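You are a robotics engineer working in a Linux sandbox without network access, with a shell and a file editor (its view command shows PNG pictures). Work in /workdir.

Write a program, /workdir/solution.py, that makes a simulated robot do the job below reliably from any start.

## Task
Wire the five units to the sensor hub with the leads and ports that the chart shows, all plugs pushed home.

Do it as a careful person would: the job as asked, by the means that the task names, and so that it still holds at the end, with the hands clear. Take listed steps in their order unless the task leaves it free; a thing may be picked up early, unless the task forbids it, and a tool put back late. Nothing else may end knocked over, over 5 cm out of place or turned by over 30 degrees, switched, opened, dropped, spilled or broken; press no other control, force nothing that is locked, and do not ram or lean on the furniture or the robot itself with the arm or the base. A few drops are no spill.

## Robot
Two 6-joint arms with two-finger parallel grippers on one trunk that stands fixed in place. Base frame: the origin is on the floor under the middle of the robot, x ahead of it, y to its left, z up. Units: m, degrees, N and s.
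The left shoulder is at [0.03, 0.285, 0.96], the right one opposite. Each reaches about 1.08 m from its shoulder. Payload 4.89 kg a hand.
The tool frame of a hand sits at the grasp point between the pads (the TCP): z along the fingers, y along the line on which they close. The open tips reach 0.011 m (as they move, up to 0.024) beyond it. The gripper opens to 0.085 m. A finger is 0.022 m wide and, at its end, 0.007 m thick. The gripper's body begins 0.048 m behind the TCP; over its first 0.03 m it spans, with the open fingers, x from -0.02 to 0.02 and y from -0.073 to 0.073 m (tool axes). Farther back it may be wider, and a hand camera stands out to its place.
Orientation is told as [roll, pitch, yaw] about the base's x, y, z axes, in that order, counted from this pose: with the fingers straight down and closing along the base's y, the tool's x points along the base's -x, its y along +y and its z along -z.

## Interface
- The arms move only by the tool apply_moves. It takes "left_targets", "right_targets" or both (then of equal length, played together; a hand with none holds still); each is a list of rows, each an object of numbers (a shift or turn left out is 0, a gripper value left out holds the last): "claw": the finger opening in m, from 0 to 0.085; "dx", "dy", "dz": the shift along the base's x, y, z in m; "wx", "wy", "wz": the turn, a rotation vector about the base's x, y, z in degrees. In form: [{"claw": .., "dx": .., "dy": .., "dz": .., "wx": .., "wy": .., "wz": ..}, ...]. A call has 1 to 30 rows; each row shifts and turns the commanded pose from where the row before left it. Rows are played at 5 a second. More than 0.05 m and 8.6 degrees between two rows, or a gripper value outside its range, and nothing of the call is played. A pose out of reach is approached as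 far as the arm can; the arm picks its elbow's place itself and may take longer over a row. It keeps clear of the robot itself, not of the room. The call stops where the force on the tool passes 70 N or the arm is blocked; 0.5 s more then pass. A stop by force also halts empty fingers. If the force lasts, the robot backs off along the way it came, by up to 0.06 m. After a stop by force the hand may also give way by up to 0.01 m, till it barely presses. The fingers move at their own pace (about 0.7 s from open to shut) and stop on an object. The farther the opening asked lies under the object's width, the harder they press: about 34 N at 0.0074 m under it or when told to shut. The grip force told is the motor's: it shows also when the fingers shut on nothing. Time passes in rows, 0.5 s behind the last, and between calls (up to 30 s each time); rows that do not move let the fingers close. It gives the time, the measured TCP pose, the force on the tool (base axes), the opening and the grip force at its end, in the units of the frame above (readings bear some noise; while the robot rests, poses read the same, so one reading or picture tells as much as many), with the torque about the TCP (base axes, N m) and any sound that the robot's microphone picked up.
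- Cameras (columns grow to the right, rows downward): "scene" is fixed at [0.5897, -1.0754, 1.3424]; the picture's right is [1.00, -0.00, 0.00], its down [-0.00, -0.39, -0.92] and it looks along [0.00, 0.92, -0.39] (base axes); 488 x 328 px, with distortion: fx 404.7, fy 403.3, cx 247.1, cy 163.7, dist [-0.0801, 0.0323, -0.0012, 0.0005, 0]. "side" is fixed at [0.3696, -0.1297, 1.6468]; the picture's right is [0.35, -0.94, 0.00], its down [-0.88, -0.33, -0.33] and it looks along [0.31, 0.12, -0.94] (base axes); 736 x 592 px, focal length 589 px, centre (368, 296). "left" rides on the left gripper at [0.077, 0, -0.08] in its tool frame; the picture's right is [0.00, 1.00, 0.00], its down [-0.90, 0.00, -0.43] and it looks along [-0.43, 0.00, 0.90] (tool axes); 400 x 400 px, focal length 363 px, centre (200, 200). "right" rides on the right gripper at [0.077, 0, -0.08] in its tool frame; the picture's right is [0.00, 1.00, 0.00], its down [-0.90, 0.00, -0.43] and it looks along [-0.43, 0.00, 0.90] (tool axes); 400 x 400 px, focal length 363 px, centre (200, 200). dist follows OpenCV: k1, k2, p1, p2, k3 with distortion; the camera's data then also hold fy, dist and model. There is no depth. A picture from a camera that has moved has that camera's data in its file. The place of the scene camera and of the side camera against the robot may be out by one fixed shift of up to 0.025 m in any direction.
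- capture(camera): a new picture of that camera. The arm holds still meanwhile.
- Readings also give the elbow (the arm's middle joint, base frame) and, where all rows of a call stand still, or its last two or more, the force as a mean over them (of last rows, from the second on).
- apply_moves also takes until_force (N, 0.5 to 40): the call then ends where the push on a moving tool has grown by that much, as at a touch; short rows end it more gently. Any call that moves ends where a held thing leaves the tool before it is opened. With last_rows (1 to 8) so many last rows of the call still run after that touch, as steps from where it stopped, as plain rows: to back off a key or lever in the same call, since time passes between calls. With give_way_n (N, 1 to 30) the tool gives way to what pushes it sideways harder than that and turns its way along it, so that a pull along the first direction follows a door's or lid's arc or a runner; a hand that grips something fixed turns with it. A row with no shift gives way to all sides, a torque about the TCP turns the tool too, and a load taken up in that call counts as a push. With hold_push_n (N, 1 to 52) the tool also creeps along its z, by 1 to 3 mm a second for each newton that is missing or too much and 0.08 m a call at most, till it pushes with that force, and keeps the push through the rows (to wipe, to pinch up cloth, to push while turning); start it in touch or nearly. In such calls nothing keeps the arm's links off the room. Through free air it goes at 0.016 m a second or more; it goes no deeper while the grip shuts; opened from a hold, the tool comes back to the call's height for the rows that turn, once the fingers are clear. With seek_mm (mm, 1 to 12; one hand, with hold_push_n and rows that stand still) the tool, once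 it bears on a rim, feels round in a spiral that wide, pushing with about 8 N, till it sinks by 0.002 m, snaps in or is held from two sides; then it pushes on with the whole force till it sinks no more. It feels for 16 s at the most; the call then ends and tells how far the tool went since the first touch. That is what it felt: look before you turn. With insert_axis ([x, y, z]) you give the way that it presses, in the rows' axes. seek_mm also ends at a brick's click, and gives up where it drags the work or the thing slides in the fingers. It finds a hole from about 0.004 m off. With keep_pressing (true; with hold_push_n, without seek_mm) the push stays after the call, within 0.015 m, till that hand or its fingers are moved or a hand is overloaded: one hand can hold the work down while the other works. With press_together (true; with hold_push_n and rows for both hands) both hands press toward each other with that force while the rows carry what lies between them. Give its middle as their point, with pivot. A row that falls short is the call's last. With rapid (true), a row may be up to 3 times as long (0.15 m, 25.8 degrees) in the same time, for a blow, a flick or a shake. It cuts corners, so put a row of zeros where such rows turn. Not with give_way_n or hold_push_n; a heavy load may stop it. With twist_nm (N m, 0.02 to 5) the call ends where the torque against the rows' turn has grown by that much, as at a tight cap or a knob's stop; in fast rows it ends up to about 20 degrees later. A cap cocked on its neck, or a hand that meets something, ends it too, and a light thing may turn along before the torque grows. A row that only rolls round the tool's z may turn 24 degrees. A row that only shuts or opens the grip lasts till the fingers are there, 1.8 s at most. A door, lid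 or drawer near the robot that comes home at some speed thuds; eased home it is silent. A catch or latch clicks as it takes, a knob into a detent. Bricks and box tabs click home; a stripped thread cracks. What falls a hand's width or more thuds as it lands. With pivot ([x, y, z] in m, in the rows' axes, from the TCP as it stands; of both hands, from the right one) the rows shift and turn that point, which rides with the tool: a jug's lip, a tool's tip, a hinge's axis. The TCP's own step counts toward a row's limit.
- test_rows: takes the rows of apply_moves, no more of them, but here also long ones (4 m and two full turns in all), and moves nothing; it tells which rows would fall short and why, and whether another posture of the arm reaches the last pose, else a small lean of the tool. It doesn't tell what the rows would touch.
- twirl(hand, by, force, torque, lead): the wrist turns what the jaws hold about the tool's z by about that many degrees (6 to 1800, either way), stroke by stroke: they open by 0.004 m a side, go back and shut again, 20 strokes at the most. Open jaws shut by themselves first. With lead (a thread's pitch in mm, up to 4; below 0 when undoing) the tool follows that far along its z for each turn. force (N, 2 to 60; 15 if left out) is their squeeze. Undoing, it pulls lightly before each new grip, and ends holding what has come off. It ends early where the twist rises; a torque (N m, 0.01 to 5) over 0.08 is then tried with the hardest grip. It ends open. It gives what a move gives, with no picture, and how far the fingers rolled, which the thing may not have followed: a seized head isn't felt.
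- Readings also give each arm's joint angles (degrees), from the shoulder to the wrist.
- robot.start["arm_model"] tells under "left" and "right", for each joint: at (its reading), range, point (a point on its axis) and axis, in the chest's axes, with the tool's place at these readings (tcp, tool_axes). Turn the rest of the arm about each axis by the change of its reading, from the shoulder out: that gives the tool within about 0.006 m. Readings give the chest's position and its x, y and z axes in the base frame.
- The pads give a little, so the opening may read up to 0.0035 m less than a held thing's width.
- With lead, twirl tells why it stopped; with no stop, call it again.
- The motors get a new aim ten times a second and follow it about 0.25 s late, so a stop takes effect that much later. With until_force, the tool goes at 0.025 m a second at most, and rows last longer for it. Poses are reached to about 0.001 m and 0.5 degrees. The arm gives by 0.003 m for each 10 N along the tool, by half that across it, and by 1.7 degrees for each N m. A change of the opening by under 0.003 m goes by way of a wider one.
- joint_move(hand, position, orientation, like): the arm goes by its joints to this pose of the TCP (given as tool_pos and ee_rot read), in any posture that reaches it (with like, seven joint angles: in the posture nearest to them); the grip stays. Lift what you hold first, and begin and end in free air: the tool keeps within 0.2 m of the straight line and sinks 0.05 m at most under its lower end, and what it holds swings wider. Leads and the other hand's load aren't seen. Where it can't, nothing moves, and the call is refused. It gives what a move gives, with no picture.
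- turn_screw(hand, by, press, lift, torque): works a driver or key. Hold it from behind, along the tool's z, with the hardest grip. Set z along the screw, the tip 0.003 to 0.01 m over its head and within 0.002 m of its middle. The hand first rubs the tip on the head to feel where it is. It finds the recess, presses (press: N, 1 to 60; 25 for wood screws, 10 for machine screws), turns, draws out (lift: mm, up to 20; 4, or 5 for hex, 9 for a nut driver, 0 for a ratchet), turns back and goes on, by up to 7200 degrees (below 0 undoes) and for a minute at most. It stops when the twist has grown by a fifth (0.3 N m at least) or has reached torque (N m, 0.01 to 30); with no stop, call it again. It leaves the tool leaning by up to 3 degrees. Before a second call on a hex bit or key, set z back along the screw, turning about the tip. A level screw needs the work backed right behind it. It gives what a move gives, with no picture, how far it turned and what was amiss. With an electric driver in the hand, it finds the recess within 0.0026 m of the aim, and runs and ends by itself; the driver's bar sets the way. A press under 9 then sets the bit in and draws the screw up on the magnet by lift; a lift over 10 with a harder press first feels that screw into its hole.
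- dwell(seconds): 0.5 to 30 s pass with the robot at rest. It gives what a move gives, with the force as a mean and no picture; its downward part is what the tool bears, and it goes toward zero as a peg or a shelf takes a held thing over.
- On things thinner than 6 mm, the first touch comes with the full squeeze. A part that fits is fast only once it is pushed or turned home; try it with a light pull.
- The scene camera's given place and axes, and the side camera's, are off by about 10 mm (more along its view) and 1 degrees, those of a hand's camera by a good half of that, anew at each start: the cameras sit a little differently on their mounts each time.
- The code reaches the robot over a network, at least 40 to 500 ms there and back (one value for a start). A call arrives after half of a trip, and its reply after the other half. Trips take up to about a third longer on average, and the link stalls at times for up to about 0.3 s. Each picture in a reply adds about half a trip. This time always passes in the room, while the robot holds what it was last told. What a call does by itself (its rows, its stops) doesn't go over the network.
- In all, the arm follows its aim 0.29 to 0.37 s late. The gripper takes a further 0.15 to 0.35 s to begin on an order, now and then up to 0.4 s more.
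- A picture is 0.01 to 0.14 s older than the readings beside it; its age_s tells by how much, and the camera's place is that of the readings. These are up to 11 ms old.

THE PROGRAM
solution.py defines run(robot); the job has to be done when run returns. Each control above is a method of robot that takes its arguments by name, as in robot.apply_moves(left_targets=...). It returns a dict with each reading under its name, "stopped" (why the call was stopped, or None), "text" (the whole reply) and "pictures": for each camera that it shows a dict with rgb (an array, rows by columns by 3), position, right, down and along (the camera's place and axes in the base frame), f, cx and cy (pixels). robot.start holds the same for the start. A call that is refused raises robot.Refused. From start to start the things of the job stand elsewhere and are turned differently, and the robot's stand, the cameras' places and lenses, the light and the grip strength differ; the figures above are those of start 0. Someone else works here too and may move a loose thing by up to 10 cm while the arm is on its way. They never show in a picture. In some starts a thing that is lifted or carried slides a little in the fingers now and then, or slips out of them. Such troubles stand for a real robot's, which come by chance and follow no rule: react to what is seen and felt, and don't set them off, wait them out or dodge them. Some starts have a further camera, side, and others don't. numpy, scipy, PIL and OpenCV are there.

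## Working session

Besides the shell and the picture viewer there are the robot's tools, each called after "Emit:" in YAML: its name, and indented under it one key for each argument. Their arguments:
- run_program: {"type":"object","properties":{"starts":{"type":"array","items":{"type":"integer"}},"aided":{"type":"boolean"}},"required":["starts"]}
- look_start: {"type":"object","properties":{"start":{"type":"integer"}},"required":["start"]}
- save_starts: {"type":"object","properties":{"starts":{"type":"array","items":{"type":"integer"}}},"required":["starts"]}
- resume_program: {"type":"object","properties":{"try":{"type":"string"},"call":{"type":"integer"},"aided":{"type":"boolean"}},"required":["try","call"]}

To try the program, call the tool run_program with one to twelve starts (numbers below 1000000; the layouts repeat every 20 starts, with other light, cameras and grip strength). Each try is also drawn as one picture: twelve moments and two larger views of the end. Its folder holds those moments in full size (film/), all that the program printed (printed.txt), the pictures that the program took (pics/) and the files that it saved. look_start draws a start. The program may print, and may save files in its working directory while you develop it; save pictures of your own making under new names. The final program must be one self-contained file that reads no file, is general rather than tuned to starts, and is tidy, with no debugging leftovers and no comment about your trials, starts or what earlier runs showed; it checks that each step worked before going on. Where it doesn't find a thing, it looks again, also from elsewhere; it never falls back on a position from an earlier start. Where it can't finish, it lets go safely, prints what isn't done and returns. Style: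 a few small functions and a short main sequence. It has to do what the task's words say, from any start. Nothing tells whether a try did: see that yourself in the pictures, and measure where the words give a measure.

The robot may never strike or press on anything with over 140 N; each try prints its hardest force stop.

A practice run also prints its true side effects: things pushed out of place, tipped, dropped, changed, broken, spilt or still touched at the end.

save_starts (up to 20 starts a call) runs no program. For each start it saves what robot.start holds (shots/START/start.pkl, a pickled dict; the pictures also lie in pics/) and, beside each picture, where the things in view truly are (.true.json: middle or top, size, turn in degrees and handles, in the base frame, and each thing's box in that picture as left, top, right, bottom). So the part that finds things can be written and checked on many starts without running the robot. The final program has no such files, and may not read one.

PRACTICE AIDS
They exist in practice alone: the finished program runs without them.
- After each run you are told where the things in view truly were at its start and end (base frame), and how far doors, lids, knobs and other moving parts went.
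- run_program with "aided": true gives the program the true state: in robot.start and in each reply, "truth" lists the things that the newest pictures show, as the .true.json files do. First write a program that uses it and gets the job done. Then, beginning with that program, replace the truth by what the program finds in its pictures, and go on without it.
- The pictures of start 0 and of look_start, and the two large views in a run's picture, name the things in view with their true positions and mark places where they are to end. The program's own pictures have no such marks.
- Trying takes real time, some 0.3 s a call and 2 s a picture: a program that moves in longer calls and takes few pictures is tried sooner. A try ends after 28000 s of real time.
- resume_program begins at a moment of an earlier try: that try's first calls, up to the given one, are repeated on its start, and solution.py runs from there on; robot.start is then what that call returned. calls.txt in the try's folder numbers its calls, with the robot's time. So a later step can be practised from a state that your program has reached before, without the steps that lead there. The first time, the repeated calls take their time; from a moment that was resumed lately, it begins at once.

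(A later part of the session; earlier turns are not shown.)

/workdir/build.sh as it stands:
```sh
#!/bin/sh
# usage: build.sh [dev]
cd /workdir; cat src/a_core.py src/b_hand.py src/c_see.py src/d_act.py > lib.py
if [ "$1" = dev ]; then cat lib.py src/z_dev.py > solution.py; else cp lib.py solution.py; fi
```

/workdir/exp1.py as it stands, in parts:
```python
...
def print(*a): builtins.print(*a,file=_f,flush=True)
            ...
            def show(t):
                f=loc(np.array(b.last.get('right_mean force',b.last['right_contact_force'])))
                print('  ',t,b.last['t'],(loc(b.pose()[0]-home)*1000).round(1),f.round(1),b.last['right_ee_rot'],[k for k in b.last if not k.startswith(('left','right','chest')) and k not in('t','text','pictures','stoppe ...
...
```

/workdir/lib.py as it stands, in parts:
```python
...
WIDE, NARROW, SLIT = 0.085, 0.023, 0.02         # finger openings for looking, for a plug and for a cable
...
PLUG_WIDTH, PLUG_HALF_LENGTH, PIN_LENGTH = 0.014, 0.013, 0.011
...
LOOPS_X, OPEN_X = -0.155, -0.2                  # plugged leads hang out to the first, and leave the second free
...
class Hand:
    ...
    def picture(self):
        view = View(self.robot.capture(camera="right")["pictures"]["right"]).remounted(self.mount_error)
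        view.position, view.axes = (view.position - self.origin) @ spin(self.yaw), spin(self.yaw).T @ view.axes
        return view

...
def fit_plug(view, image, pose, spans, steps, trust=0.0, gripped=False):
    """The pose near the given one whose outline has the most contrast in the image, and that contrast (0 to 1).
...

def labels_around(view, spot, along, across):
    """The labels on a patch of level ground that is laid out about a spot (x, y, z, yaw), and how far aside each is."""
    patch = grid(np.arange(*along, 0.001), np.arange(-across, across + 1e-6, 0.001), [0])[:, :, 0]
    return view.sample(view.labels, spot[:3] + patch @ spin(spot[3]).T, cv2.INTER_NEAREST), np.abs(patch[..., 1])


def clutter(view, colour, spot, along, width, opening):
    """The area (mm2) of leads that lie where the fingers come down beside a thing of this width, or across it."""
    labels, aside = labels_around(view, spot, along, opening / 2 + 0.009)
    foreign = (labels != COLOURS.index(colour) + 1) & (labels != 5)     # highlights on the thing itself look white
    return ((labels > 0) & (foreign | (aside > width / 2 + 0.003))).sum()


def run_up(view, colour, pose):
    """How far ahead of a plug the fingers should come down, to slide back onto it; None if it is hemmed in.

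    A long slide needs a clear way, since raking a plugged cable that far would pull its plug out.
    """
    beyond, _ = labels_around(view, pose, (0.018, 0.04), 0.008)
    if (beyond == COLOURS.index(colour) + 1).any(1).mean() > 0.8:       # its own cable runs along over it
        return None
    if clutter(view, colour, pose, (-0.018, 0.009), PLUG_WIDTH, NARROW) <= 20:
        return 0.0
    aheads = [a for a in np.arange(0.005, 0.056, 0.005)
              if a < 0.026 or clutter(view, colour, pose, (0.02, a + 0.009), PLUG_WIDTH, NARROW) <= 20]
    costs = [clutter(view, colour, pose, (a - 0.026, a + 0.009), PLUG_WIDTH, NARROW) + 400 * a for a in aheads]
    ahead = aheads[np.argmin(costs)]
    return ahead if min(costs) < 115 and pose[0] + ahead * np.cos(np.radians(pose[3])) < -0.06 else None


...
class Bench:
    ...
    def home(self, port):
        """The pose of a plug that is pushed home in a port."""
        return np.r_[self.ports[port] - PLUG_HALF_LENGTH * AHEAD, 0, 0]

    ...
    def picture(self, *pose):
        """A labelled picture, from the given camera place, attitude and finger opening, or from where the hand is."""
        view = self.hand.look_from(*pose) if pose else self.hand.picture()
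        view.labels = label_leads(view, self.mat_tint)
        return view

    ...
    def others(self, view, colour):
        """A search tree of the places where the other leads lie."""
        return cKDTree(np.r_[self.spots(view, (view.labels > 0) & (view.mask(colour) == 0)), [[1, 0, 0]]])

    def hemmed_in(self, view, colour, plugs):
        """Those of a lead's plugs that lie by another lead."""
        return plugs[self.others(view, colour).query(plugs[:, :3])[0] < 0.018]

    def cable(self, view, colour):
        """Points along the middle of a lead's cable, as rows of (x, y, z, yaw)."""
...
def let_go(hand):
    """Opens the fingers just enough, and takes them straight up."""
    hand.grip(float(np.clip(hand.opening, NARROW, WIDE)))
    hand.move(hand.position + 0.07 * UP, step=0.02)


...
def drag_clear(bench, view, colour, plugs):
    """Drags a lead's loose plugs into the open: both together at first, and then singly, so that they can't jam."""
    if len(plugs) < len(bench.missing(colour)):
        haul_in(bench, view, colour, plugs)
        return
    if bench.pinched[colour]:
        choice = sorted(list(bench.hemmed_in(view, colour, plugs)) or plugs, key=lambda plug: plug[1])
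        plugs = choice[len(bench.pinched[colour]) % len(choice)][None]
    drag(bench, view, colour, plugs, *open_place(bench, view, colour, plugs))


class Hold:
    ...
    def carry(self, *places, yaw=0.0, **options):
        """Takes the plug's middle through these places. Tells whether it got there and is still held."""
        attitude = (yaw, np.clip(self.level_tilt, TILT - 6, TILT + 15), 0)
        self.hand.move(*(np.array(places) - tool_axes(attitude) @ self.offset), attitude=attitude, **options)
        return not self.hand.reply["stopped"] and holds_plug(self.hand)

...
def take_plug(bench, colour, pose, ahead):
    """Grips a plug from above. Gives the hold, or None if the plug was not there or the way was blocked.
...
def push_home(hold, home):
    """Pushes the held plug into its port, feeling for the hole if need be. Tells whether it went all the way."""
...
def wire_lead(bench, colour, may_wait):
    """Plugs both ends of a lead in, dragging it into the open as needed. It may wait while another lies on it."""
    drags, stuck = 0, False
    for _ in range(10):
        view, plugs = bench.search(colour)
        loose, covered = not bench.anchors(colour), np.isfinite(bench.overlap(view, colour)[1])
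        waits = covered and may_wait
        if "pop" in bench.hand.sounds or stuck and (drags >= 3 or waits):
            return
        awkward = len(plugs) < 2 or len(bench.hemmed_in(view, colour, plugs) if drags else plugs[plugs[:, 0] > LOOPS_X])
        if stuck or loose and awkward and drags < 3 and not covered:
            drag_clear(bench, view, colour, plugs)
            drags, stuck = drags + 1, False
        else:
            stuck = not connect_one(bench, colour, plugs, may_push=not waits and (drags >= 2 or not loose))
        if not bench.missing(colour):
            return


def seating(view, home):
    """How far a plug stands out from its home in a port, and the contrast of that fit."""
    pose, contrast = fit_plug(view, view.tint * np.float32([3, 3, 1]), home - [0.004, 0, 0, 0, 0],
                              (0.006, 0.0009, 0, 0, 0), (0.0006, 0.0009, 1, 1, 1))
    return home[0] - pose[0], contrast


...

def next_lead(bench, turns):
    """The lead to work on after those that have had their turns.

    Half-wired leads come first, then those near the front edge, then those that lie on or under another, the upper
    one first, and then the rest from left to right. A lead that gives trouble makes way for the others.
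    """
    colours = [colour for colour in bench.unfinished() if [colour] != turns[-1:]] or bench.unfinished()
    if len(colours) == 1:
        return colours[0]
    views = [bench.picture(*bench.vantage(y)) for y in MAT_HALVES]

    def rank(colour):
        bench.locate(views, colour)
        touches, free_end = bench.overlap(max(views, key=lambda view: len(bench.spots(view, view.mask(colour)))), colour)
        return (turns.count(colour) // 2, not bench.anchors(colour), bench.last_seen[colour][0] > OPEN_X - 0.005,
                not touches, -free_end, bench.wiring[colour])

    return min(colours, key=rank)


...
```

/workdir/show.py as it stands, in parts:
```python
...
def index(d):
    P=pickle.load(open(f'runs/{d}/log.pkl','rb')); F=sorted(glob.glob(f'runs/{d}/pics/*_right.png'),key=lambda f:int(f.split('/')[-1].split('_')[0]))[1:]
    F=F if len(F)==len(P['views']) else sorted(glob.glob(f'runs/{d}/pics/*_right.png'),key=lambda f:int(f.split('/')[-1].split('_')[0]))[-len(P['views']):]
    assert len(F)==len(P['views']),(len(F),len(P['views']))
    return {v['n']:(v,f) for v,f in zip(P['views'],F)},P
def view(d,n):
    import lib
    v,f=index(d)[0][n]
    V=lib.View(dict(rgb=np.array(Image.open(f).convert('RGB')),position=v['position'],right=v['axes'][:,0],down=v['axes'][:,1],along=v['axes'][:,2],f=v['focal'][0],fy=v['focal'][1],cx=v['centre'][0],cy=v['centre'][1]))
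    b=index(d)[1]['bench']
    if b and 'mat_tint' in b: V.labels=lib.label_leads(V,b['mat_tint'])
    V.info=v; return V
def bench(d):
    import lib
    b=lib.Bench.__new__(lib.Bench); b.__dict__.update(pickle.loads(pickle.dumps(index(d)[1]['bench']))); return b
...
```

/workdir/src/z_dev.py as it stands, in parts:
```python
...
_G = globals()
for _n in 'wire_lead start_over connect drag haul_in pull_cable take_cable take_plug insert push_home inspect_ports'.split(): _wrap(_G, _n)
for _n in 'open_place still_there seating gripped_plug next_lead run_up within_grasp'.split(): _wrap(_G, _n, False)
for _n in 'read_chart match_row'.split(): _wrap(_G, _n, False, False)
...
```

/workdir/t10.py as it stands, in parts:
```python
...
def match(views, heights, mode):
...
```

Emit:
run_program:
  starts: [82,85,94,97,76,79]

```text
start 82: the program ran to its end; ended at 1298 s after 573 calls; force stops 0; side effects: none; picture: runs/016_start82/film.png
truly, at the start (base frame, m): green lead middle [0.424, 0.089, 0.743]; green plug middle [0.472, 0.184, 0.747], turned -41.0 degrees; green plug middle [0.513, 0.149, 0.747], turned -41.0 degrees; red lead middle [0.499, 0.032, 0.743]; red plug middle [0.546, 0.129, 0.747], turned -40.0 degrees; red plug middle [0.587, 0.094, 0.747], turned -40.0 degrees; white lead middle [0.784, -0.291, 0.743]; white plug middle [0.825, -0.192, 0.747], turned -36.0 degrees; white plug middle [0.868, -0.224, 0.747], turned -36.0 degrees; blue lead middle [0.703, -0.148, 0.743]; blue plug middle [0.789, -0.084, 0.747], turned -68.0 degrees; blue plug middle [0.809, -0.135, 0.747], turned -68.0 degrees; yellow lead middle [0.605, -0.132, 0.743]; yellow plug middle [0.601, -0.026, 0.747], turned -13.0 degrees; yellow plug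 middle [0.654, -0.037, 0.747], turned -13.0 degrees; wiring chart middle [0.865, 0.186, 0.873], turned -45.0 degrees
truly, at the end (base frame, m): green lead middle [0.554, 0.109, 0.764]; green plug middle [0.67, 0.096, 0.78], turned -45.0 degrees; green plug middle [0.54, 0.226, 0.78], turned -45.0 degrees; red lead middle [0.586, 0.047, 0.76]; red plug middle [0.593, 0.172, 0.78], turned -45.0 degrees; red plug middle [0.721, 0.045, 0.78], turned -48.0 degrees; white lead middle [0.766, -0.121, 0.76]; white plug middle [0.747, 0.019, 0.78], turned -45.0 degrees; white plug middle [0.904, -0.139, 0.78], turned -45.0 degrees; blue lead middle [0.73, -0.052, 0.782]; blue plug middle [0.695, 0.068, 0.78], turned -44.0 degrees; blue plug middle [0.851, -0.086, 0.78], turned -45.0 degrees; yellow lead middle [0.662, -0.017, 0.758]; yellow plug middle [0.645, 0.121, 0.78], turned -45.0 degrees; yellow plug middle [0.798, -0.032, 0.78], turned -45.0 degrees

start 85: the program ran to its end; ended at 1048 s after 523 calls; force stops 0; side effects: none; picture: runs/016_start85/film.png
truly, at the start (base frame, m): green lead middle [0.536, 0.01, 0.743]; green plug middle [0.536, 0.113, 0.747], turned -19.0 degrees; green plug middle [0.598, 0.105, 0.747], turned -23.0 degrees; red lead middle [0.553, -0.027, 0.745]; red plug middle [0.646, 0.026, 0.747], turned -70.0 degrees; red plug middle [0.653, -0.003, 0.747], turned -64.0 degrees; white lead middle [0.84, -0.224, 0.743]; white plug middle [0.889, -0.128, 0.747], turned -41.0 degrees; white plug middle [0.929, -0.163, 0.747], turned -41.0 degrees; blue lead middle [0.777, -0.131, 0.743]; blue plug middle [0.827, -0.036, 0.747], turned -42.0 degrees; blue plug middle [0.867, -0.073, 0.747], turned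 -42.0 degrees; yellow lead middle [0.665, -0.103, 0.743]; yellow plug middle [0.736, -0.023, 0.747], turned -56.0 degrees; yellow plug middle [0.766, -0.068, 0.747], turned -56.0 degrees
truly, at the end (base frame, m): green lead middle [0.61, 0.095, 0.762]; green plug middle [0.611, 0.225, 0.781], turned -45.0 degrees; green plug middle [0.741, 0.095, 0.78], turned -45.0 degrees; red lead middle [0.665, 0.04, 0.759]; red plug middle [0.664, 0.172, 0.78], turned -45.0 degrees; red plug middle [0.792, 0.043, 0.779], turned -42.0 degrees; white lead middle [0.836, -0.122, 0.764]; white plug middle [0.818, 0.019, 0.78], turned -45.0 degrees; white plug middle [0.975, -0.139, 0.78], turned -45.0 degrees; blue lead middle [0.784, -0.068, 0.764]; blue plug middle [0.767, 0.07, 0.781], turned -45.0 degrees; blue plug middle [0.922, -0.086, 0.78], turned -45.0 degrees; yellow lead middle [0.73, -0.017, 0.764]; yellow plug middle [0.716, 0.121, 0.78], turned -45.0 degrees; yellow plug middle [0.869, -0.032, 0.78], turned -45.0 degrees

start 94: the program ran to its end; ended at 1069 s after 554 calls; force stops 0; side effects: none; picture: runs/016_start94/film.png
truly, at the start (base frame, m): green lead middle [0.456, 0.056, 0.743]; green plug middle [0.501, 0.153, 0.747], turned -40.0 degrees; green plug middle [0.543, 0.119, 0.747], turned -40.0 degrees; red lead middle [0.536, -0.025, 0.743]; red plug middle [0.568, 0.078, 0.747], turned -32.0 degrees; red plug middle [0.614, 0.049, 0.747], turned -32.0 degrees; white lead middle [0.659, -0.29, 0.742]; white plug middle [0.726, -0.207, 0.747], turned -53.0 degrees; white plug middle [0.758, -0.25, 0.747], turned -53.0 degrees; blue lead middle [0.707, -0.151, 0.743]; blue plug middle [0.777, -0.071, 0.747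], turned -56.0 degrees; blue plug middle [0.807, -0.115, 0.747], turned -56.0 degrees; yellow lead middle [0.618, -0.107, 0.743]; yellow plug middle [0.637, -0.002, 0.747], turned -25.0 degrees; yellow plug middle [0.686, -0.025, 0.747], turned -25.0 degrees; wiring chart middle [0.866, 0.182, 0.873], turned -47.0 degrees
truly, at the end (base frame, m): green lead middle [0.573, 0.143, 0.767]; green plug middle [0.54, 0.226, 0.78], turned -30.0 degrees; green plug middle [0.67, 0.094, 0.779], turned -43.0 degrees; red lead middle [0.594, 0.04, 0.759]; red plug middle [0.594, 0.172, 0.78], turned -44.0 degrees; red plug middle [0.721, 0.044, 0.779], turned -45.0 degrees; white lead middle [0.766, -0.121, 0.76]; white plug middle [0.747, 0.019, 0.78], turned -45.0 degrees; white plug middle [0.904, -0.139, 0.78], turned -45.0 degrees; blue lead middle [0.713, -0.069, 0.765]; blue plug middle [0.696, 0.07, 0.78], turned -44.0 degrees; blue plug middle [0.851, -0.086, 0.78], turned -45.0 degrees; yellow lead middle [0.661, -0.018, 0.764]; yellow plug middle [0.645, 0.12, 0.781], turned -45.0 degrees; yellow plug middle [0.798, -0.033, 0.78], turned -45.0 degrees

start 97: the program ran to its end; ended at 1047 s after 518 calls; force stops 0; side effects: none; picture: runs/016_start97/film.png
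truly, at the start (base frame, m): green lead middle [0.438, -0.003, 0.743]; green plug middle [0.506, 0.081, 0.747], turned -53.0 degrees; green plug middle [0.538, 0.038, 0.747], turned -53.0 degrees; red lead middle [0.611, -0.127, 0.743]; red plug middle [0.614, -0.021, 0.747], turned -12.0 degrees; red plug middle [0.667, -0.033, 0.747], turned -12.0 degrees; white lead middle [0.749, -0.354, 0.743]; white plug middle [0.839, -0.296, 0.747], turned -72.0 degrees; white plug middle [0.856, -0.347, 0.747], turned -72.0 degrees; blue lead middle [0.742, -0.236, 0.743]; blue plug middle [0.793, -0.142, 0.747], turned -43.0 degrees; blue plug middle [0.833, -0.179, 0.747], turned -43.0 degrees; yellow lead middle [0.651, -0.219, 0.743]; yellow plug middle [0.653, -0.112, 0.747], turned -16.0 degrees; yellow plug middle [0.705, -0.127, 0.747], turned -16.0 degrees; wiring chart middle [0.9, 0.079, 0.873], turned -45.0 degrees
truly, at the end (base frame, m): green lead middle [0.574, -0.004, 0.766]; green plug middle [0.706, -0.011, 0.78], turned -45.0 degrees; green plug middle [0.576, 0.12, 0.78], turned -134.0 degrees; red lead middle [0.625, -0.062, 0.76]; red plug middle [0.629, 0.066, 0.78], turned -45.0 degrees; red plug middle [0.757, -0.063, 0.779], turned -43.0 degrees; white lead middle [0.8, -0.228, 0.764]; white plug middle [0.782, -0.087, 0.78], turned -45.0 degrees; white plug middle [0.94, -0.245, 0.78], turned -45.0 degrees; blue lead middle [0.748, -0.174, 0.764]; blue plug middle [0.731, -0.037, 0.781], turned -45.0 degrees; blue plug middle [0.887, -0.192, 0.78], turned -45.0 degrees; yellow lead middle [0.695, -0.123, 0.763]; yellow plug middle [0.68, 0.015, 0.78], turned -45.0 degrees; yellow plug middle [0.834, -0.139, 0.78], turned -45.0 degrees

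start 76: the program ran to its end; ended at 1878 s after 943 calls; force stops 0; side effects: none; picture: runs/016_start76/film.png
truly, at the start (base frame, m): green lead middle [0.368, 0.006, 0.743]; green plug middle [0.417, 0.101, 0.747], turned -42.0 degrees; green plug middle [0.457, 0.065, 0.747], turned -42.0 degrees; red lead middle [0.485, -0.005, 0.743]; red plug middle [0.526, 0.095, 0.747], turned -37.0 degrees; red plug middle [0.569, 0.063, 0.747], turned -37.0 degrees; white lead middle [0.724, -0.258, 0.743]; white plug middle [0.796, -0.178, 0.747], turned -56.0 degrees; white plug middle [0.826, -0.223, 0.747], turned -56.0 degrees; blue lead middle [0.643, -0.169, 0.743]; blue plug middle [0.71, -0.085, 0.747], turned -53.0 degrees; blue plug middle [0.742, -0.128, 0.747], turned -53.0 degrees; yellow lead middle [0.534, -0.138, 0.743]; yellow plug middle [0.569, -0.037, 0.747], turned -34.0 degrees; yellow plug middle [0.614, -0.068, 0.747], turned -34.0 degrees; wiring chart middle [0.84, 0.148, 0.873], turned -46.0 degrees
truly, at the end (base frame, m): green lead middle [0.504, 0.059, 0.761]; green plug middle [0.505, 0.19, 0.78], turned -44.0 degrees; green plug middle [0.635, 0.06, 0.78], turned -45.0 degrees; red lead middle [0.59, 0.025, 0.781]; red plug middle [0.558, 0.137, 0.78], turned -45.0 degrees; red plug middle [0.686, 0.009, 0.78], turned -45.0 degrees; white lead middle [0.729, -0.158, 0.768]; white plug middle [0.712, -0.016, 0.78], turned -45.0 degrees; white plug middle [0.869, -0.174, 0.78], turned -46.0 degrees; blue lead middle [0.683, -0.087, 0.772]; blue plug middle [0.816, -0.121, 0.78], turned -46.0 degrees; blue plug middle [0.661, 0.035, 0.78], turned 8.0 degrees; yellow lead middle [0.615, -0.047, 0.761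]; yellow plug middle [0.61, 0.086, 0.78], turned -45.0 degrees; yellow plug middle [0.756, -0.07, 0.779], turned -53.0 degrees

start 79: the program ran to its end; ended at 1121 s after 538 calls; force stops 0; side effects: none; picture: runs/016_start79/film.png
truly, at the start (base frame, m): green lead middle [0.431, 0.105, 0.743]; green plug middle [0.468, 0.206, 0.747], turned -34.0 degrees; green plug middle [0.512, 0.176, 0.747], turned -34.0 degrees; red lead middle [0.494, 0.003, 0.743]; red plug middle [0.571, 0.078, 0.747], turned -60.0 degrees; red plug middle [0.598, 0.031, 0.747], turned -60.0 degrees; white lead middle [0.78, -0.278, 0.743]; white plug middle [0.799, -0.172, 0.747], turned -25.0 degrees; white plug middle [0.848, -0.195, 0.747], turned -25.0 degrees; blue lead middle [0.731, -0.16, 0.743]; blue plug middle [0.74, -0.054, 0.747], turned -19.0 degrees; blue plug middle [0.791, -0.072, 0.747], turned -19.0 degrees; yellow lead middle [0.654, -0.108, 0.743]; yellow plug middle [0.643, -0.002, 0.747], turned -9.0 degrees; yellow plug middle [0.696, -0.01, 0.747], turned -9.0 degrees; wiring chart middle [0.865, 0.186, 0.873], turned -45.0 degrees
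truly, at the end (base frame, m): green lead middle [0.54, 0.095, 0.759]; green plug middle [0.54, 0.226, 0.78], turned -45.0 degrees; green plug middle [0.67, 0.096, 0.78], turned -45.0 degrees; red lead middle [0.59, 0.044, 0.761]; red plug middle [0.593, 0.173, 0.78], turned -45.0 degrees; red plug middle [0.721, 0.045, 0.78], turned -45.0 degrees; white lead middle [0.766, -0.121, 0.759]; white plug middle [0.747, 0.019, 0.78], turned -45.0 degrees; white plug middle [0.904, -0.139, 0.78], turned -45.0 degrees; blue lead middle [0.733, -0.051, 0.785]; blue plug middle [0.696, 0.07, 0.78], turned -45.0 degrees; blue plug middle [0.851, -0.086, 0.781], turned -45.0 degrees; yellow lead middle [0.661, -0.016, 0.759]; yellow plug middle [0.645, 0.121, 0.78], turned -45.0 degrees; yellow plug middle [0.798, -0.032, 0.78], turned -45.0 degrees
```

```bash
cd /workdir && ./build.sh dev; cat summ.py; python3 summ.py 016 | sed 's/SHORTc[0-9]*\[[^]]*\]/S/g'; awk 'index($0,"] start_over"){c=14} c>0{print; c--}' runs/016_start79/log.txt | cut -c1-200
```

```text
import sys,re,glob
def summ(d):
    L=open(d+'/log.txt').read().split('\n'); out=[]; 
    for i,l in enumerate(L):
        s=l.strip()
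        m=re.match(r'\[(\d+)s c(\d+)\] (\w+) (.*)',s)
        if m:
            t,c,n,a=m.groups()
            if n=='wire_lead': out.append(f'| {a.split()[1].upper()}:')
            elif n=='connect': out.append(f'C{a.split()[-1]}@{c}'+('' if a.split()[-2][-1]==']' or float(a.split()[-2])==0 else f'+{float(a.split()[-2])*1000:.0f}'))
            elif n in('pull_out','drag'): out.append(f'P@{c}')
            elif n=='inspect_ports': out.append(f'| INSPECT@{c}')
            elif n=='push_home': out.append('h')
            elif n=='take_cable': out.append('t')
            elif n not in('insert','take_plug','pull_cable'): out.append(n+'@'+c)
        elif s.startswith('clutter'):
            v=int(s.split()[-1]); 
            if v>8: out.append(f'clut{v}')
        elif s.startswith('within_grasp'):
            if s.endswith('None'): out.append('NOGRASP')
            elif not s.endswith(' 0)'): out.append('crowded')
        elif s.startswith('= False') : out.append('F'+str((len(l)-len(s))//2))
        elif s.startswith('still_there') and s.endswith('False'): out.append('GONE')
        elif s.startswith('recheck') and s.endswith('False'): out.append('BADHOLD')
        elif s.startswith('seek'): out.append('SEEK')
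        elif s.startswith('far_end'): out.append('FAREND')
        elif s.startswith('HEARD'): out.append(s)
        elif s.startswith('seating'):
            g,c=map(float,s.split('= (')[1].strip(')').split()); out.append(f'{g*1000:.1f}/{c:.2f}')
        elif s.startswith('search'):
            out.append('s%d'%s.split('=')[1].count('0.007,'))
        elif s.startswith('mv') and 'stopped' in s and 'changed by as much' not in s: out.append('STOP:'+s[s.index('stopped'):][:80])
        elif s.startswith('mv') and 'stopped' not in s:
            e=[float(x) for x in s.split('err [')[1].split(']')[0].split()]
            if max(map(abs,e))>5: out.append(f'SHORT{s.split()[1]}{e}')
        elif s.startswith('END'): out.append('END %s n=%d'%(s.split()[1],s.count('int64')))
        elif s.startswith(('Traceback','NOTE')): out.append(s)
    print(d[5:],re.sub(r'( -?[01]\.[0-9]/0\.[6-9][0-9]){3,}',' ok',' '.join(out)).replace(' s2',' ').replace('  ',' ')[:1500])
for a in sys.argv[1:]:
    for d in sorted(glob.glob(f'runs/{a}*')): summ(d)
016_start76 | GREEN: P@41 t P@58 t P@75 t C0@94 h s1 C3@111 h | RED: P@130 t C1@149 h start_over@162 HEARD pop c168 | INSPECT@174 -0.2/0.85 0.0/0.85 1.6/0.20 P@186 t P@203 t crowded NOGRASP C5@224+20 h s1 NOGRASP s1 | YELLOW: C2@252 h s1 crowded s1 | RED: s1 NOGRASP s1 P@279 t s1 NOGRASP s1 P@300 t s1 NOGRASP s1 P@320 s1 NOGRASP s1 | YELLOW: s1 crowded C7@332+5 HEARD pop c341 h | INSPECT@348 ok 1.0/0.18 | BLUE: NOGRASP NOGRASP | WHITE: P@376 t C9@395 h s1 C6@412 h | BLUE: s1 NOGRASP s1 haul_in@447 P@447 t s1 NOGRASP s1 haul_in@480 P@480 t C4@499 h start_over@512 HEARD pop c518 | INSPECT@523 ok 1.4/0.17 0.0/0.72 0.4/0.74 C8@537 h s1 NOGRASP s1 P@556 t s1 crowded C4@575+20 h | RED: P@591 t HEARD pop c608 | INSPECT@610 1.2/0.18 2.6/0.87 ok | YELLOW: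 s1 C2@624 h SEEK | RED: P@642 t F2 NOGRASP C1@657 h s1 NOGRASP s1 P@674 s1 NOGRASP s1 P@678 s1 NOGRASP s1 | RED: s1 NOGRASP s1 P@686 s1 NOGRASP s1 P@690 s1 NOGRASP s1 P@694 s1 NOGRASP s1 | RED: s1 NOGRASP s1 P@702 s1 NOGRASP s1 P@706 s1 NOGRASP s1 P@710 s1 NOGRASP s1 start_over@714 HEARD pop c720 | INSPECT@726 -0.2/0.86 2.8/0.87 ok 0.6/0.21 0.0/0.72 0.2/0.69 | RED: P@738 t P@755 t HEARD pop c772 | INSPECT@774 1.8/0.17 ok | YELLOW: s1 crowded C2@788+20 h SEEK F3 h SEEK F3 h SEEK F3 F2 s1 C2@823 h | RED: P@838 t P@855 t P@872 t crowded C1@893 h s1 NOGRASP s1 | RED: s1 crowded C5@916+5 h | INSPECT@932 -0.8/0.87 -2.6/0.69 ok END 1878.0 n=10
016_start79 | GREEN: P@41 t P@58 t P@75 t C0@94 h s1 C3@111 h | RED: P@130 t P@147 t P@164 t C1@183 h start_over@196 HEARD pop c202 | INSPECT@207 0.0/0.85 -0.2/0.83 2.0/0.22 crowded crowded C5@223+5 h s1 C1@241 F1 s1 | YELLOW: crowded C7@260 h s1 crowded s1 | RED: s1 C1@288 h | YELLOW: s1 crowded C2@309+35 h | BLUE: P@330 t P@347 t C8@366 h start_over@379 HEARD pop c385 | INSPECT@390 ok 1.6/0.21 0.0/0.89 -0.2/0.88 P@402 t C4@421 h s1 NOGRASP s1 | WHITE: P@440 t C9@459 h s1 C6@476 h | BLUE: s1 NOGRASP s1 P@493 t s1 C8@512 h | INSPECT@527 ok END 1121.2 n=10
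016_start82 | YELLOW: P@45 t P@62 t P@80 t C2@99 h s1 C7@116 h | GREEN: P@136 t P@155 t P@172 t C0@192 h start_over@205 HEARD pop c211 | INSPECT@217 0.2/0.87 0.0/0.88 2.4/0.16 C3@232 h s1 NOGRASP s1 | RED: C1@261 h s1 C5@280 h | GREEN: s1 C0@301 h | BLUE: P@322 t C8@342 h start_over@355 HEARD pop c361 | INSPECT@367 ok 1.0/0.21 0.6/0.90 0.8/0.89 P@379 t C4@398 h s1 NOGRASP s1 P@416 t s1 NOGRASP s1 | WHITE: P@437 t C9@456 h s1 C6@473 h S S | BLUE: s1 NOGRASP s1 P@492 t s1 NOGRASP s1 P@511 t s1 NOGRASP s1 P@530 t s1 C8@549 h | INSPECT@562 ok END 1297.8 n=10
016_start85 | RED: P@45 t C1@64 h s1 C5@82 h | GREEN: P@101 t P@119 t P@136 t C0@155 h start_over@169 HEARD pop c175 | INSPECT@180 2.2/0.17 -0.2/0.89 0.2/0.88 crowded C3@196 h s1 crowded C0@213+25 h | YELLOW: P@235 t P@252 t P@269 t C2@288 h s1 C7@306 h | BLUE: P@326 t P@344 t P@362 t C4@381 h start_over@394 HEARD pop c400 | INSPECT@406 ok 2.2/0.20 0.0/0.89 0.8/0.87 crowded crowded C4@424+15 h s1 C8@442 h | WHITE: S P@459 t S S C9@481 h S s1 C6@499 h | INSPECT@512 ok END 1048.0 n=10
016_start94 | WHITE: C9@44 h s1 C6@62 h | GREEN: P@82 t P@99 t P@116 t C0@136 h start_over@149 HEARD pop c155 | INSPECT@160 1.6/0.15 0.8/0.75 -0.0/0.70 C3@175 h s1 crowded C0@195+5 BADHOLD F2 s1 C0@215 h | RED: P@234 t P@251 t P@268 t C1@288 h s1 C5@307 h | YELLOW: P@326 t P@343 t P@360 t C2@379 h start_over@393 HEARD pop c399 | INSPECT@403 5.4/0.31 ok C7@418 h s1 NOGRASP s1 | BLUE: P@438 t P@455 t C8@475 h s1 C4@492 h | YELLOW: s1 NOGRASP s1 P@509 t s1 C2@530 h | INSPECT@543 ok 2.0/0.84 ok END 1069.1 n=10
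016_start97 | RED: P@41 t P@58 t P@75 t C1@94 h s1 C5@111 h | GREEN: P@130 t C0@149 h start_over@162 HEARD pop c168 | INSPECT@174 1.8/0.16 0.2/0.90 0.0/0.89 P@186 t C3@205 h s1 crowded C0@222+20 h | YELLOW: P@242 t P@259 t P@276 t C2@295 h s1 C7@312 h | BLUE: P@331 t P@348 t C4@367 h start_over@380 HEARD pop c386 | INSPECT@391 ok 2.0/0.19 0.4/0.90 1.0/0.88 P@403 t NOGRASP C4@424 h s1 C8@443 h | WHITE: P@458 t C9@477 h s1 C6@494 h | INSPECT@507 ok END 1047.0 n=10
  [399s c196] start_over B red
    [399s c196] take_plug B red [-0.013, 0.145, 0.0399, 0.0, 0.0] 0
      mv c198 to [-0.023, 0.145, 0.1106] err [-0.1 -0.6  0.2] att [ 0.1 14.9 -0.2] F [ 0.3 -1.1 -0.4] op 0.0231  
      still_there V199 red [-0.013, 0.145, 0.0399, 0.0, 0.0] = True
      mv c200 to [-0.023, 0.145, 0.0606] err [-0.  -0.6 -0.7] att [ 0.1 15.2  0.2] F [ 0.8 -1.5  0.5] op 0.0231  
      grip c201 0.0065 -> 0.0139 25.7 F [-0.2  2.1  0.2]  
    = H
    HEARD pop c202
    mv c202 to [-0.0431, 0.1452, 0.06] err [0.1 0.  0.1] att [-0.  15.  -0.2] F [ 0.6  0.6 -1.5] op 0.0139 pop 
    mv c204 to [-0.2318, -0.0951, 0.0891] err [ 0.3 -1.6 -0.1] att [-79.9  15.2   0.3] F [-0.3  0.7 -0.4] op 0.0139  
    mv c205 to [-0.2313, -0.0966, 0.0291] err [-0.4 -0.   1.5] att [-79.9  15.3   0.3] F [-0.9 -0.4  1.3] op 0.0139  stopped in row 15 (right hand): the force on the tool changed by as much as was ask
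    grip c206 0.023 -> 0.0232 0.0 F [ 0.3 -0.8  0.1]  
    mv c207 to [-0.2317, -0.0967, 0.1006] err [ 0.1  0.2 -0.2] att [-79.9  15.3   0.3] F [ 0.2 -0.8  0.5] op 0.0232  
    [433s c207] inspect_ports B
  [781s c379] start_over B blue
    [781s c379] take_plug B blue [-0.0128, -0.2199, 0.0399, 0.0, 0.0] 0
      mv c380 to [-0.0224, -0.219, 0.1294] err [-0.2  0.1  0. ] att [-0.5 15.1  0. ] F [-0.6 -0.3 -1. ] op 0.0233  
      mv c381 to [-0.0229, -0.2199, 0.1106] err [-0.1 -0.2 -0.4] att [ 0.  15.2  0. ] F [-0.5 -0.8 -1. ] op 0.0233  
      still_there V382 blue [-0.0128, -0.2199, 0.0399, 0.0, 0.0] = True
      mv c383 to [-0.0229, -0.2199, 0.0606] err [-0.5 -1.1 -0.6] att [ 0.  15.1  0.1] F [-0.3 -0.  -0.2] op 0.0233  
      grip c384 0.0065 -> 0.0137 25.0 F [-1.8  2.9  0.9]  
    = H
    HEARD pop c385
    mv c385 to [-0.043, -0.22, 0.0603] err [-0.6 -0.9  0.1] att [ 0.3 14.9 -0.1] F [ 0.2  0.6 -0.9] op 0.0137 pop 
    mv c387 to [-0.2318, 0.0201, 0.0894] err [ 0.   0.8 -0.8] att [79.9 14.8 -0.2] F [-0.5  0.2 -0.8] op 0.0137  
    mv c388 to [-0.2317, 0.0208, 0.0294] err [-0.2 -0.3  0.3] att [79.9 14.8 -0.2] F [ 0.4  0.1 -0.4] op 0.0137  
    grip c389 0.023 -> 0.0232 0.0 F [0.3 0.  1. ]  
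    mv c390 to [-0.232, 0.0205, 0.0997] err [ 0.   0.  -0.9] att [79.9 15.1  0.3] F [0.8 0.1 0.1] op 0.0232  
```

```bash
cd /workdir; grep -n "seating.*-0.145," runs/016_start76/log.txt | cut -c1-150;  python3 show.py 016_76:58,352,614,730,778,893,916,934-943 016_94:545-554 && echo ok
```

```text
ok
```

View /workdir/v/a.png

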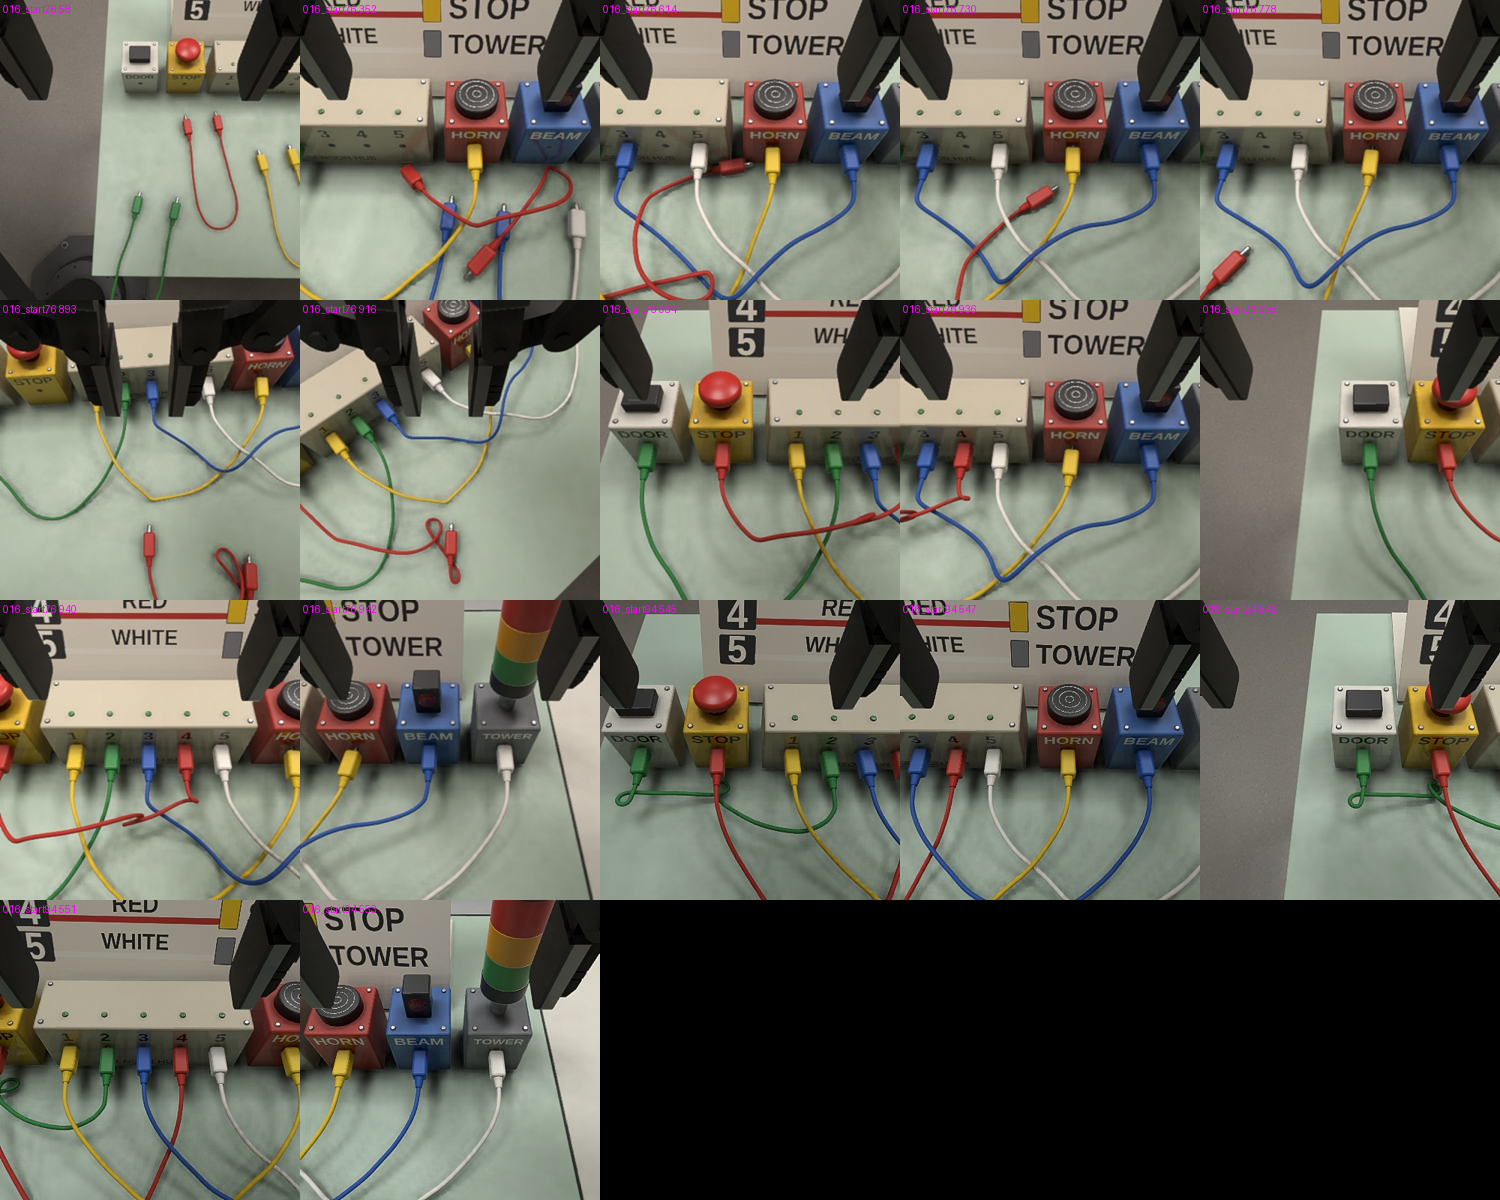

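```bash
cd /workdir && ls runs/016_start76 && cat > t21.py <<'E'
import show,lib,numpy as np,re,glob,sys
from lib import *
np.set_printoptions(precision=1,suppress=True,linewidth=200)
R=[]
for f in sorted(glob.glob('runs/01[456]_start*/log.txt')):
    d=f.split('/')[1]; V={}
    for l in open(f):
        m=re.match(r'\s*seating V(\d+) (\[.*?\]) = \((\S+) (\S+)\)',l)
        if m:
            n=int(m[1]); v=V.get(n) or V.setdefault(n,show.view(d,n)); home=np.array(eval(m[2]))
            pose,c=fit_plug(v,v.tint*np.float32([3,3,1]),home,(0.009,0.004,0,12,0),(0.001,0.001,1,4,1),trust=0.01)
            e=(pose-home)*[-1e3,1e3,1e3,1,1]; R.append([e[0],e[1],e[3],c,float(m[3])*1e3,float(m[4])])
            if c>0.45 and (np.hypot(*e[:2])>1.3 or c<0.6): print(d,n,round(home[1]*1e3),np.array(R[-1][:3]),round(c,2),'old',m[3],m[4])
R=np.array(R); ok=R[:,5]>0.5
print(len(R),'empty max',R[~ok,3].max().round(2),'full min',R[ok,3].min().round(2),np.percentile(R[ok,:3],[1,5,50,95,99],axis=0))
E
python3 t21.py
```

```text
calls.txt
film
film.png
log.pkl
log.txt
pics
printed.txt
solution.py
014_start61 304 -36 [ 0.3  1.3 -4. ] 0.89 old 0.0004 0.8435
014_start64 281 145 [ 0.3 -1.3  5.3] 0.89 old -0.001 0.8032
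014_start67 324 72 [ 0.3 -2.   2.7] 0.86 old 0.0004 0.8234
015_start80 359 145 [ 0.3 -1.3  5.3] 0.89 old -0.0008 0.8142
015_start87 306 72 [-0.7 -1.3  2.7] 0.85 old 0.0004 0.849
015_start93 175 -145 [ 1.  1. -4.] 0.88 old 0.0004 0.8562
015_start93 224 -145 [ 2.   0.3 -2.7] 0.88 old 0.0024 0.8693
015_start93 443 -145 [ 1.3  1.  -2.7] 0.88 old 0.0014 0.8543
015_start93 483 -145 [ 2.7  0.3 -2.7] 0.88 old 0.0026 0.8647
015_start93 522 72 [ 2.  -1.   1.3] 0.87 old 0.0028 0.8673
015_start93 577 72 [ 2.  -1.   1.3] 0.87 old 0.0024 0.87
015_start93 585 -220 [ 0.7  1.7 -2.7] 0.82 old 0.0004 0.779
015_start93 647 -145 [ 1.3  0.7 -2.7] 0.88 old 0.0016 0.8619
015_start93 653 -220 [ 1.   1.3 -2.7] 0.82 old 0.001 0.7944
015_start93 672 -145 [ 1.3  0.7 -2.7] 0.88 old 0.0012 0.8649
015_start93 674 220 [ 3.  -1.7  2.7] 0.85 old 0.0032 0.8116
015_start93 678 -220 [ 1.   1.  -2.7] 0.82 old 0.0012 0.7967
015_start93 722 -145 [ 1.7  0.7 -2.7] 0.88 old 0.0016 0.8651
015_start93 728 -220 [ 0.7  1.7 -2.7] 0.82 old 0.0004 0.7858
016_start76 614 -145 [ 2.3  0.7 -1.3] 0.88 old 0.0026 0.8742
016_start76 730 -145 [ 2.3  1.3 -1.3] 0.88 old 0.0028 0.8682
016_start76 778 -145 [ 4.7  3.3 -8. ] 0.86 old -0.0014 0.6852
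016_start76 936 -145 [ 5.   3.7 -6.7] 0.87 old -0.0026 0.6884
016_start82 570 0 [ 2.  -0.7  2.7] 0.86 old 0.0018 0.8478
016_start94 412 36 [ 1.7 -0.3  1.3] 0.86 old 0.0018 0.8545
016_start94 551 36 [ 1.7 -0.7  2.7] 0.86 old 0.002 0.8425
016_start97 399 -36 [ 1.  -1.   1.3] 0.89 old 0.001 0.881
447 empty max 0.33 full min 0.67 [[-0.7 -1.3 -2.7]
 [-0.3 -0.7 -1.3]
 [-0.   0.   0. ]
 [ 1.   0.7  1.3]
 [ 2.3  1.3  2.7]]
```

```bash
cd /workdir && python3 - <<'E'
def sub(p,a,b):
    s=open(p).read(); assert s.count(a)==1,(p,a,s.count(a)); open(p,'w').write(s.replace(a,b))
C,D='src/c_see.py','src/d_act.py'
sub(C,'''    def hemmed_in(self, view, colour, plugs):
        """Those of a lead's plugs that lie by another lead."""
        return plugs[self.others(view, colour).query(plugs[:, :3])[0] < 0.018]

''','')
sub(C,'''def run_up(''','''def hemmed_in(view, colour, plugs):
    """Those of these plugs that have something lying close by."""
    return [plug for plug in plugs if clutter(view, colour, plug, (-0.022, 0.015), PLUG_WIDTH, NARROW) > 30]


def run_up(''')
sub(C,'''def labels_around(''','''def seated_plug(view, home):
    """The pose of the plug that sits in a port, about at its home, or None if the port is empty."""
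    pose, contrast = fit_plug(view, view.tint * np.float32([3, 3, 1]), home, (0.009, 0.004, 0, 12, 0),
                              (0.001, 0.001, 1, 4, 1), trust=0.01)
    return pose if contrast > 0.45 else None


def labels_around(''')
sub(D,'sorted(list(bench.hemmed_in(view, colour, plugs)) or plugs,','sorted(hemmed_in(view, colour, plugs) or plugs,')
sub(D,'''        awkward = len(plugs) < 2 or len(bench.hemmed_in(view, colour, plugs) if drags else plugs[plugs[:, 0] > LOOPS_X])
''','''        awkward = len(plugs) < 2 or (hemmed_in(view, colour, plugs) if drags else plugs[:, 0].max() > LOOPS_X)
''')
s=open(D).read(); a=s.index('def seating'); b=s.index('def next_lead')
s=s[:a]+'''def press_in(bench, colour, pose, home):
    """Grips a plug that has been tugged part of the way out of its port, and pushes it home again."""
    hold = take_plug(bench, colour, pose, 0)
    if hold:
        hold.carry(np.r_[pose[0], home[1:3]], step=0.002, until_force=8)
        push_home(hold, home)
        let_go(bench.hand)


def is_home(bench, colour, port):
    """Looks whether a port holds its plug all the way in, and presses that in if need be."""
    home = bench.home(port)
    for gap, may_press in ((0.0011, True), (0.002, True), (0.003, False)):
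        pose = seated_plug(bench.picture(np.array([-0.14, 0.8 * home[1], 0.27]), (0, 5, 0)), home)
        if pose is None or home[0] - pose[0] < gap:
            return pose is not None
        if may_press:
            press_in(bench, colour, pose, home)
    return False


def inspect_ports(bench):
    """Checks every port that should be filled, once more if a plug is heard to come out meanwhile."""
    colours = {port: colour for colour, ports in bench.wiring.items() for port in ports}
    for _ in range(3):
        bench.hand.sounds = ""
        bench.filled = {port for port in sorted(bench.filled) if is_home(bench, colours[port], port)}
        if "pop" not in bench.hand.sounds:
            return


'''+s[b:]
open(D,'w').write(s)
sub('src/z_dev.py','wire_lead start_over','wire_lead start_over press_in')
sub('src/z_dev.py','still_there seating gripped_plug','still_there seated_plug hemmed_in gripped_plug')
sub('summ.py',"        elif s.startswith('search'):","""        elif s.startswith('seated_plug'):
            h,r=s.split(' = '); out.append('EMPTY' if r=='None' else '%.1f/0.88'%((eval(h[h.index('['):])[0]-eval(r)[0])*1000))
        elif s.startswith('search'):""")
sub('summ.py',"[:1500])",".replace('/0.88','')[:1500])")
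sub('summ.py',"out.append(f'SHORT{s.split()[1]}{e}')","out.append('S')")
E
./build.sh dev; python3 - <<'E'
import show,lib,numpy as np,re,glob,sys
from lib import *
for f in sorted(glob.glob('runs/016_start*/log.txt')+glob.glob('runs/014_start6[0147]/log.txt')+glob.glob('runs/015_start8[09]/log.txt')):
    d=f.split('/')[1]; out=[]; last=''
    for l in open(f):
        if '] drag' in l: last='drag'
        m=re.match(r'\s*search B (\w+) = \(V(\d+) (\[\[.*\]\])\)',l)
        if m:
            P=np.array(eval(m[3]))
            if last=='drag' and len(P)==2:
                v=show.view(d,int(m[2])); out.append(f'{m[1][0]}{m[2]}:'+'/'.join(str(clutter(v,m[1],p,(-0.022,0.015),PLUG_WIDTH,NARROW)) for p in P))
            last=''
    print(d,' '.join(out))
E
```

```text
014_start60 b57:0/0 g157:0/0 y209:0/136 y225:0/101 w272:0/0
014_start61 b58:0/149 g150:52/0 g166:1/0 y218:0/0 w266:0/0
014_start64 g130:0/0 y182:0/145 y198:0/119 b249:0/0
014_start67 g93:0/0 r151:125/175 r167:0/0 b219:0/0 b244:0/0 w292:0/0
015_start80 b59:0/0 y248:0/144 y265:0/97 w323:0/0
015_start89 g60:0/0 y118:0/52 r220:0/0 b274:177/164 b291:160/218 b323:65/214 b341:206/147
016_start76 g58:0/0 g75:0/0 g92:0/0 r147:0/0 r203:135/177 r220:119/181 w393:0/0 b497:36/255 r610:0/153 r655:0/91 r755:122/125 r774:0/159 r855:0/195 r872:0/165 r889:0/173
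016_start79 g58:0/0 g75:0/2 g92:0/0 r147:0/0 r164:0/0 r181:0/0 b347:0/0 b364:0/0 b419:0/54 w457:0/0
016_start82 y62:0/0 y80:0/0 y97:25/0 g155:8/0 g172:0/14 g190:53/0 b340:0/0 b396:0/0 w454:0/0
016_start85 r62:0/0 g119:0/0 g136:0/0 g153:0/0 y252:0/0 y269:0/0 y286:0/0 b344:0/0 b362:0/0 b379:0/0 w478:0/0
016_start94 g99:0/0 g116:0/0 g134:92/0 r251:0/0 r268:0/0 r286:0/0 y343:0/0 y360:0/0 y377:0/0 b455:0/0 b472:0/0
016_start97 r58:0/0 r75:0/0 r92:0/0 g147:0/0 g203:0/0 y259:0/0 y276:0/0 y293:0/0 b348:0/0 b365:0/0 b420:204/47 w475:0/0
```

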